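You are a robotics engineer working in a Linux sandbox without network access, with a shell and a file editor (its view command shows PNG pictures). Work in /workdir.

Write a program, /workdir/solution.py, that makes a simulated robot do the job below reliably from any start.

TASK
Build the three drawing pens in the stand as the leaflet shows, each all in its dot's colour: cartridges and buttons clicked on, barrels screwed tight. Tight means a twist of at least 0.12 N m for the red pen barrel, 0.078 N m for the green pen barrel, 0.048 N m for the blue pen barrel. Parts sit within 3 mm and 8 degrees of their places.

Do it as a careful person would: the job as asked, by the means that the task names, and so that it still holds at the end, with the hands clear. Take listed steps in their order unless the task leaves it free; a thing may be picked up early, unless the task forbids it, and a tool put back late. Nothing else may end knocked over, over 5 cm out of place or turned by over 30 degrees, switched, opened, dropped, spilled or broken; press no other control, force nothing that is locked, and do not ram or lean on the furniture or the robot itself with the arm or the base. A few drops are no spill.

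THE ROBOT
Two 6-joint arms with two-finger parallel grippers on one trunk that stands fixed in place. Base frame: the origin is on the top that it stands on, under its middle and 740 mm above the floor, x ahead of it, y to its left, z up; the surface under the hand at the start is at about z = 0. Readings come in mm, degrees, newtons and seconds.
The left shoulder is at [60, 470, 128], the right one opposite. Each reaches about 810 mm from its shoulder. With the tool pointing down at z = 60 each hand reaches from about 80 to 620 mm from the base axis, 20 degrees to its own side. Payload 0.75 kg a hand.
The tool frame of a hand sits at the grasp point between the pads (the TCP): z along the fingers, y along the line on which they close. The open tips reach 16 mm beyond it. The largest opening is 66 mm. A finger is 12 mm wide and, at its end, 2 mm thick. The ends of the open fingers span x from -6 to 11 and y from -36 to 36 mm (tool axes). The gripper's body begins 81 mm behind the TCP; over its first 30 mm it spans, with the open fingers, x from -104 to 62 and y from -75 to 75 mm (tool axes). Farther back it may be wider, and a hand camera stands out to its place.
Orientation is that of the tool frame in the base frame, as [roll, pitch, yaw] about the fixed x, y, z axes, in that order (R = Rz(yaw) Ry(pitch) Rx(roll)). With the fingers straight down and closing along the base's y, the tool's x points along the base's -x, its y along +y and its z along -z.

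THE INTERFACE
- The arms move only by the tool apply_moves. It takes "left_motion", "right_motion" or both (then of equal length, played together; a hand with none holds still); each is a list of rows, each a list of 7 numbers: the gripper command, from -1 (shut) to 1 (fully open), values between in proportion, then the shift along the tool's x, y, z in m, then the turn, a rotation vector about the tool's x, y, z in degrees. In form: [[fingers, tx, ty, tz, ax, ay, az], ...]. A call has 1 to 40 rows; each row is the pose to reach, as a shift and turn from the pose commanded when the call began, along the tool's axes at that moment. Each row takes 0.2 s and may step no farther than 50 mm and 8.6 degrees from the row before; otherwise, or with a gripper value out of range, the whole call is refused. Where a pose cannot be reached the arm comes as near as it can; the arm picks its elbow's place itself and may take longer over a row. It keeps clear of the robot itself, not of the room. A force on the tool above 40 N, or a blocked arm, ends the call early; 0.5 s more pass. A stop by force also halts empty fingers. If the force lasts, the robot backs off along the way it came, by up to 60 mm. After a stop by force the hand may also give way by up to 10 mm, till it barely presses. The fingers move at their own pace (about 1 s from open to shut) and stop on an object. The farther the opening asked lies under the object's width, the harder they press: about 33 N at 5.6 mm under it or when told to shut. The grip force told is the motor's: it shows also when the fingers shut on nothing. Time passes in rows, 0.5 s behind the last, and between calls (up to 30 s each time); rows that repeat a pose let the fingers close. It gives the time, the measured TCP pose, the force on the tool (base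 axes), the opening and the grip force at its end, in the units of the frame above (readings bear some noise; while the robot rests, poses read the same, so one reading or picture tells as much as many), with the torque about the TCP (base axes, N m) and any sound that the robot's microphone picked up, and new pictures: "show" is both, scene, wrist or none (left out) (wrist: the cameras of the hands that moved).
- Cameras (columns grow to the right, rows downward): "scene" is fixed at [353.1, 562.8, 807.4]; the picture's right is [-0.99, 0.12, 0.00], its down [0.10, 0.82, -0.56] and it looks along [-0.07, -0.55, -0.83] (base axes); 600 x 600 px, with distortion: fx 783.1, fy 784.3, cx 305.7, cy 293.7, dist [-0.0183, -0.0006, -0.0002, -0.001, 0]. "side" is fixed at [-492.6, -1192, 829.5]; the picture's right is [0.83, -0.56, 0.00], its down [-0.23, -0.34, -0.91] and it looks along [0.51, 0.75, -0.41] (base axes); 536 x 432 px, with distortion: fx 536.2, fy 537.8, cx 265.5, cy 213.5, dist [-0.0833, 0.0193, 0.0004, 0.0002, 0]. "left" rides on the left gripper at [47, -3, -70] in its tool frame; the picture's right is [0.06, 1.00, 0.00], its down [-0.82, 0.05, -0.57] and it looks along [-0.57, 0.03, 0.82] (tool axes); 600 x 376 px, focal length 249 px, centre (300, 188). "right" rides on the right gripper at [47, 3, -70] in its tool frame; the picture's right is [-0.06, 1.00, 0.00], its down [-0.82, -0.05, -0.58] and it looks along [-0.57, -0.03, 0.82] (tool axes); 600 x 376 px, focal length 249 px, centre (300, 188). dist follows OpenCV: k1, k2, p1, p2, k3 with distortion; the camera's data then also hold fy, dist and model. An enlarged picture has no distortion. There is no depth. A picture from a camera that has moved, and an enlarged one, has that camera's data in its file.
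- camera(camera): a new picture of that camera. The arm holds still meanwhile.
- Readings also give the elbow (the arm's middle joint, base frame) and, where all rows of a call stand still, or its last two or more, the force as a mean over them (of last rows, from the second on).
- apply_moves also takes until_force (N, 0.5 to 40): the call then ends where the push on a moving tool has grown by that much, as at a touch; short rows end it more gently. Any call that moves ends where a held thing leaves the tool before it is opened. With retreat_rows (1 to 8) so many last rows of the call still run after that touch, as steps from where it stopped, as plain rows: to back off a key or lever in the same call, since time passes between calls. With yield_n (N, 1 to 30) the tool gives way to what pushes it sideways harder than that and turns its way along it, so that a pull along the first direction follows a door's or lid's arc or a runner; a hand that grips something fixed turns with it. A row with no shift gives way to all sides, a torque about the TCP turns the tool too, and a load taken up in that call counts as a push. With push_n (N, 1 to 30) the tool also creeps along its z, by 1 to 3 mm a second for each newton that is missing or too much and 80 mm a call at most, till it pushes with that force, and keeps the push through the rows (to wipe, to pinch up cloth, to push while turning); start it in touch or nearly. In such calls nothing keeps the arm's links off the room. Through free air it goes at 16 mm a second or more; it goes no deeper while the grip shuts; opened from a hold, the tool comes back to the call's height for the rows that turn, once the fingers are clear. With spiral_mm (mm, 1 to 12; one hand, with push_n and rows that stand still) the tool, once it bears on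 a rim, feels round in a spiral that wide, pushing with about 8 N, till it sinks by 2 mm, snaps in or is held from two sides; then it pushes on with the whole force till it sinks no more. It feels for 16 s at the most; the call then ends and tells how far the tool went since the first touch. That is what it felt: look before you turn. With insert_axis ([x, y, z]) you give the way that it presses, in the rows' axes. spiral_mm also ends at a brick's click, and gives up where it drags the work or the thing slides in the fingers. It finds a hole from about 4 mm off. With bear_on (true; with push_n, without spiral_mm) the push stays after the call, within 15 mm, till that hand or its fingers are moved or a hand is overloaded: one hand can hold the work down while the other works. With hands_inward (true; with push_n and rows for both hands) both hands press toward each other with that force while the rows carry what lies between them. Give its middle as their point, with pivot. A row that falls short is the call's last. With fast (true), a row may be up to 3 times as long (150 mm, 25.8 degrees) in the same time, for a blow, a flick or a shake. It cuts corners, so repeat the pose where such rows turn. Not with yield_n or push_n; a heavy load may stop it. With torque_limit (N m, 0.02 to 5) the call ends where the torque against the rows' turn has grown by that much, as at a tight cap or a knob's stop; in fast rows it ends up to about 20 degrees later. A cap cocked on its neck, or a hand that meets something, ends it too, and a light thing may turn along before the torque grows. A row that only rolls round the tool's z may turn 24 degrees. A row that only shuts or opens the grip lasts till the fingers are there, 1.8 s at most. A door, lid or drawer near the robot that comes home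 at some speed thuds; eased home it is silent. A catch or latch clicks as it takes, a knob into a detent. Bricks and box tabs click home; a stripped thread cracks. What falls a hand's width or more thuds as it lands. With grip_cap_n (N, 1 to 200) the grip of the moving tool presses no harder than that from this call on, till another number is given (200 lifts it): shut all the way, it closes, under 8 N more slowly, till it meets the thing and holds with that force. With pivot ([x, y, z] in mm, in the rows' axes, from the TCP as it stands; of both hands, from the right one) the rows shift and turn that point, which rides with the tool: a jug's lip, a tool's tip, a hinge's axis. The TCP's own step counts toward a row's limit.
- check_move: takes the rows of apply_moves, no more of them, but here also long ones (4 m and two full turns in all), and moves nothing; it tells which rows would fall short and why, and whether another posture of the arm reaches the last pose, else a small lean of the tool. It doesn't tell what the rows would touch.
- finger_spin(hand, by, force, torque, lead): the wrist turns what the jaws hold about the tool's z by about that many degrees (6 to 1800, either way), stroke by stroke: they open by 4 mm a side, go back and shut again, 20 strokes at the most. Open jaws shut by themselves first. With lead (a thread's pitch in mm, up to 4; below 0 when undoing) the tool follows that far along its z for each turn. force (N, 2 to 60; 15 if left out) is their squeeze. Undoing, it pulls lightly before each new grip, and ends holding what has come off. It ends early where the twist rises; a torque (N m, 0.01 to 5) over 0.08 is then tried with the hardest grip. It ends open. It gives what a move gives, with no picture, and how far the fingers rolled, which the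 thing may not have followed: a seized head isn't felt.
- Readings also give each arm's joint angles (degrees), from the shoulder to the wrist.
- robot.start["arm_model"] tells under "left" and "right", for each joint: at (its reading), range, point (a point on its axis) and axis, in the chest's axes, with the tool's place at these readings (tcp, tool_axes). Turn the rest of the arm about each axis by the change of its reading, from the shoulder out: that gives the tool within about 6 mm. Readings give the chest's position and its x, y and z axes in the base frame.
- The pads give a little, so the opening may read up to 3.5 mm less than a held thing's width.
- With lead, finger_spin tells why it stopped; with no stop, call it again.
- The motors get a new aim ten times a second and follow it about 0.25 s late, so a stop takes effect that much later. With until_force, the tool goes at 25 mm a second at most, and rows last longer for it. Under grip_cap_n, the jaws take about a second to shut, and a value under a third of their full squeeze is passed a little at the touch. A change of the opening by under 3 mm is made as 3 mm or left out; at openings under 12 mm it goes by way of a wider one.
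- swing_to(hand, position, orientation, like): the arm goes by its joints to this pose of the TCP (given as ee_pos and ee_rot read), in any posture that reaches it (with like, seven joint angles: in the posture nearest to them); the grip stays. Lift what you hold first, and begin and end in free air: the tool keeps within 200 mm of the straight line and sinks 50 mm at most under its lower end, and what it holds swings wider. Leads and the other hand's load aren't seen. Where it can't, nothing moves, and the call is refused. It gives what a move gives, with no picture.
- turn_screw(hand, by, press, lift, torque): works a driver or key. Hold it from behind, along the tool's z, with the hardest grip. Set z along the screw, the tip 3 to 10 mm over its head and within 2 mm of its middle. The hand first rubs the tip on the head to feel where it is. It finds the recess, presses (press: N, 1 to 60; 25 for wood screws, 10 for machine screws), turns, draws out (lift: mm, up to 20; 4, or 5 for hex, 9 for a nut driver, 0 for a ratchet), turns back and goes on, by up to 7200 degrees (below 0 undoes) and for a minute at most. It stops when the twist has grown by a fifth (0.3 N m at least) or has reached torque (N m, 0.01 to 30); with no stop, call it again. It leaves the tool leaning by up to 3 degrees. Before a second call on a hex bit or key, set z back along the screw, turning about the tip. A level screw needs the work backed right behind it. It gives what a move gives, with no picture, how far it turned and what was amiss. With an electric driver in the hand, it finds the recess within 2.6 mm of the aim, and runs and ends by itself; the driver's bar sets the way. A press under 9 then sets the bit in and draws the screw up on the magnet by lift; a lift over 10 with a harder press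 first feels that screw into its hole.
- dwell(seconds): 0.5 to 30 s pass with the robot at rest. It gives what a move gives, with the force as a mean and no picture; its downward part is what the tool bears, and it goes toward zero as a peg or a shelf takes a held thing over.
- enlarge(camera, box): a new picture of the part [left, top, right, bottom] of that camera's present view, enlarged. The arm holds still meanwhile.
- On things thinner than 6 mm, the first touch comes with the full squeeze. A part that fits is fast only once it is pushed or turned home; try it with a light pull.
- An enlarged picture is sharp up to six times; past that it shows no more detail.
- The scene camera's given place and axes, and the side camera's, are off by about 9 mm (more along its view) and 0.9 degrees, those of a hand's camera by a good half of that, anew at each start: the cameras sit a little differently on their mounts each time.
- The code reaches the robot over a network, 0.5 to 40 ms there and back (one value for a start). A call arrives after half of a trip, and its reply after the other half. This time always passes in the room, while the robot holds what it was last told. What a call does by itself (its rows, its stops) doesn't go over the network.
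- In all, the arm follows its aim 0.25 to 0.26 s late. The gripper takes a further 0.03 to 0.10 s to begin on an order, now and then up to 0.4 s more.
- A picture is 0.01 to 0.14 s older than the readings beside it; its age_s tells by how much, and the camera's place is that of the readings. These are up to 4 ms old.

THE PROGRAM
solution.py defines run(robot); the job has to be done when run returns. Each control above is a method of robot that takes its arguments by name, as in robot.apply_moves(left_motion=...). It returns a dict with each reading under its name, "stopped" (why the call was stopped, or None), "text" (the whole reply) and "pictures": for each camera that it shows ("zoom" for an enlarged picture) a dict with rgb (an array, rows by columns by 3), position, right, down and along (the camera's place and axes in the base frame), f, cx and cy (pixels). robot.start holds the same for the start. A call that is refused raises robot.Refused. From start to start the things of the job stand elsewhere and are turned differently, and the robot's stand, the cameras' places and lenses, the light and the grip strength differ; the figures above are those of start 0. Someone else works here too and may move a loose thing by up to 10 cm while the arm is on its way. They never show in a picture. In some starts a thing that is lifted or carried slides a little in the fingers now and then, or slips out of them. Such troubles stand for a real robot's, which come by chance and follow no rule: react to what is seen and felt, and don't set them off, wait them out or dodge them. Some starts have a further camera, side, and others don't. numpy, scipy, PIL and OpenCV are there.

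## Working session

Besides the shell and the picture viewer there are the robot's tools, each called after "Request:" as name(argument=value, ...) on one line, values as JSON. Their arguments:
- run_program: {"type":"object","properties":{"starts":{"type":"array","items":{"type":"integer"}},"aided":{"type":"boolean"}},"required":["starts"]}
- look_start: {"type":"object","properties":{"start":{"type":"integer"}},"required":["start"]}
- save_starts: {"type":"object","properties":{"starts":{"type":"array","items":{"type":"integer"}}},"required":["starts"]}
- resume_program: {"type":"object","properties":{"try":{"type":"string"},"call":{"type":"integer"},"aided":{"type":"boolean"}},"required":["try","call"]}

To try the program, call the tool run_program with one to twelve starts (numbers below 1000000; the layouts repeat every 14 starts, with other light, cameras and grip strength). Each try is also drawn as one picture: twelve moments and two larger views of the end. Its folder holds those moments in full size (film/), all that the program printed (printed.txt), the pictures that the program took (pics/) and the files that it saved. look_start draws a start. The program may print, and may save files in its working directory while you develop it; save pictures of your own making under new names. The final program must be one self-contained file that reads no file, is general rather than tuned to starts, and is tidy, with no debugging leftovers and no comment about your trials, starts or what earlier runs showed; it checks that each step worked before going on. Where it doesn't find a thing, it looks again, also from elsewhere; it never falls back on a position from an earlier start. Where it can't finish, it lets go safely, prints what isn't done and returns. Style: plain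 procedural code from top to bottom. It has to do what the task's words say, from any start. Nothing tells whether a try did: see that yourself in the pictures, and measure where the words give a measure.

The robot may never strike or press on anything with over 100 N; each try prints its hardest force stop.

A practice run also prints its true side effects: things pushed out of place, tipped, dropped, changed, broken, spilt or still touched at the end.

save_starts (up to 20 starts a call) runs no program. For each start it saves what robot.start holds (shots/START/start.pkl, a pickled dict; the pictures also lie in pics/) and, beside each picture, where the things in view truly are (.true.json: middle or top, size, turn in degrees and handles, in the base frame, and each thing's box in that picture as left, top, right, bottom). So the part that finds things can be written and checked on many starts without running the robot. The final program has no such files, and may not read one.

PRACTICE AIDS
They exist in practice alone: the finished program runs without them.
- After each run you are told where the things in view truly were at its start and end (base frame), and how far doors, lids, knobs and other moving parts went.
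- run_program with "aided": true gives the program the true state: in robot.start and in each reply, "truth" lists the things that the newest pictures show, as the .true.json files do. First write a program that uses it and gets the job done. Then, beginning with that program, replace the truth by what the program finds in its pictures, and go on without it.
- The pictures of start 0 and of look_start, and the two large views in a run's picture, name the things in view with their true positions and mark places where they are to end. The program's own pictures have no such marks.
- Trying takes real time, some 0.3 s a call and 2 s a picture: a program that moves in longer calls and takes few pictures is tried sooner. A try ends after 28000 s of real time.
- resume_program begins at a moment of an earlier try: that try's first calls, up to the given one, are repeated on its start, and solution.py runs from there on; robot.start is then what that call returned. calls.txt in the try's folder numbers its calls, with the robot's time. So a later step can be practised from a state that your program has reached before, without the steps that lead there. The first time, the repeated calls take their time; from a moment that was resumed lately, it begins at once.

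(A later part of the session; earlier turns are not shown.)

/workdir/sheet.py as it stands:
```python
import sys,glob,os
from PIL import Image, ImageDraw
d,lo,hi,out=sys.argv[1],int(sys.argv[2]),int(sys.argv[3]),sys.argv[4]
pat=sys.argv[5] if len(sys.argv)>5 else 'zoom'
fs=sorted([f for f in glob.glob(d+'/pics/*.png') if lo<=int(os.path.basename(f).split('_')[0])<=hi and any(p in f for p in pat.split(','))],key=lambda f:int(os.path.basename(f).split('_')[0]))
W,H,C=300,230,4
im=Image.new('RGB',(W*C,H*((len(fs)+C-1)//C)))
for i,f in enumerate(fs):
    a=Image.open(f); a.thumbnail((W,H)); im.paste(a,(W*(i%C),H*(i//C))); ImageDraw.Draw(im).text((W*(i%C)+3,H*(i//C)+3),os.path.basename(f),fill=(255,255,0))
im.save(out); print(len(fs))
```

View /workdir/v/b.png

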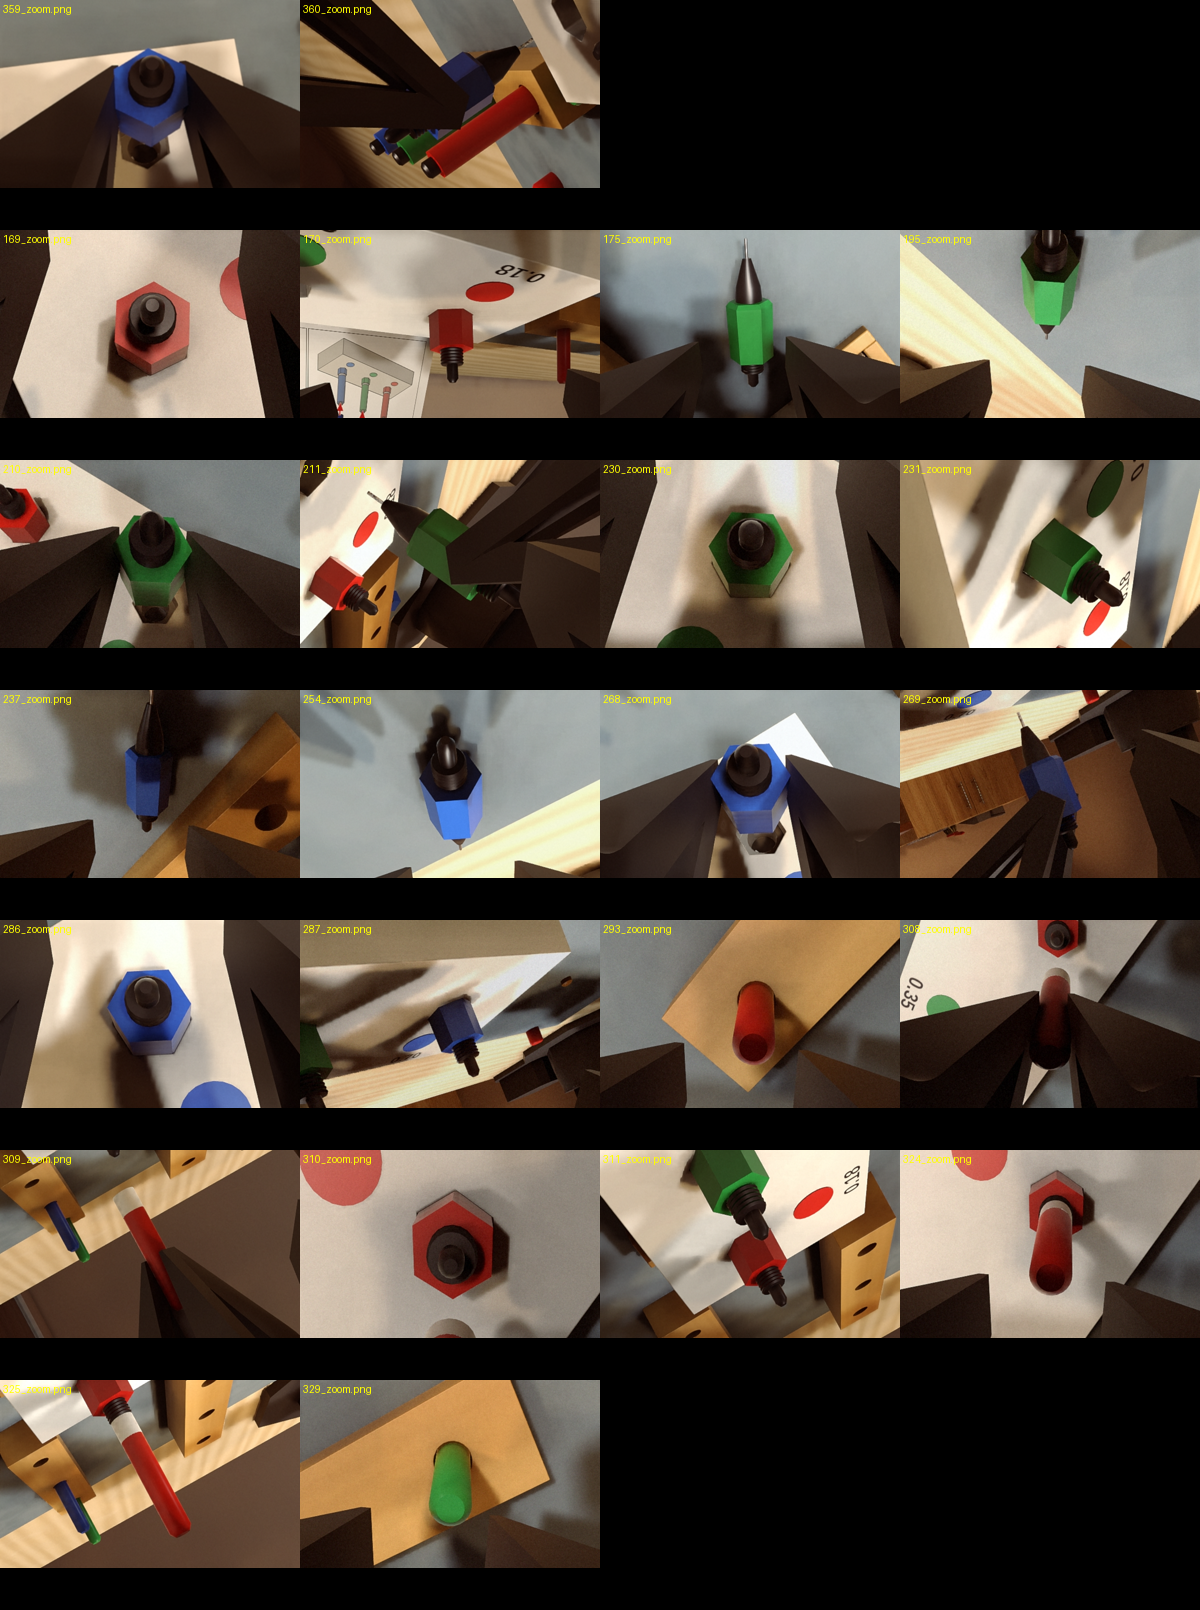

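```bash
cd /workdir; python3 sheet.py runs/054_start42000 359 376 v/c.png zoom
```

```text
4
```

View /workdir/v/c.png

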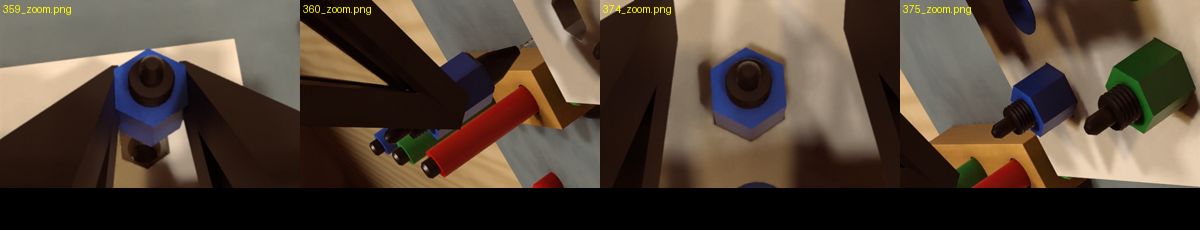

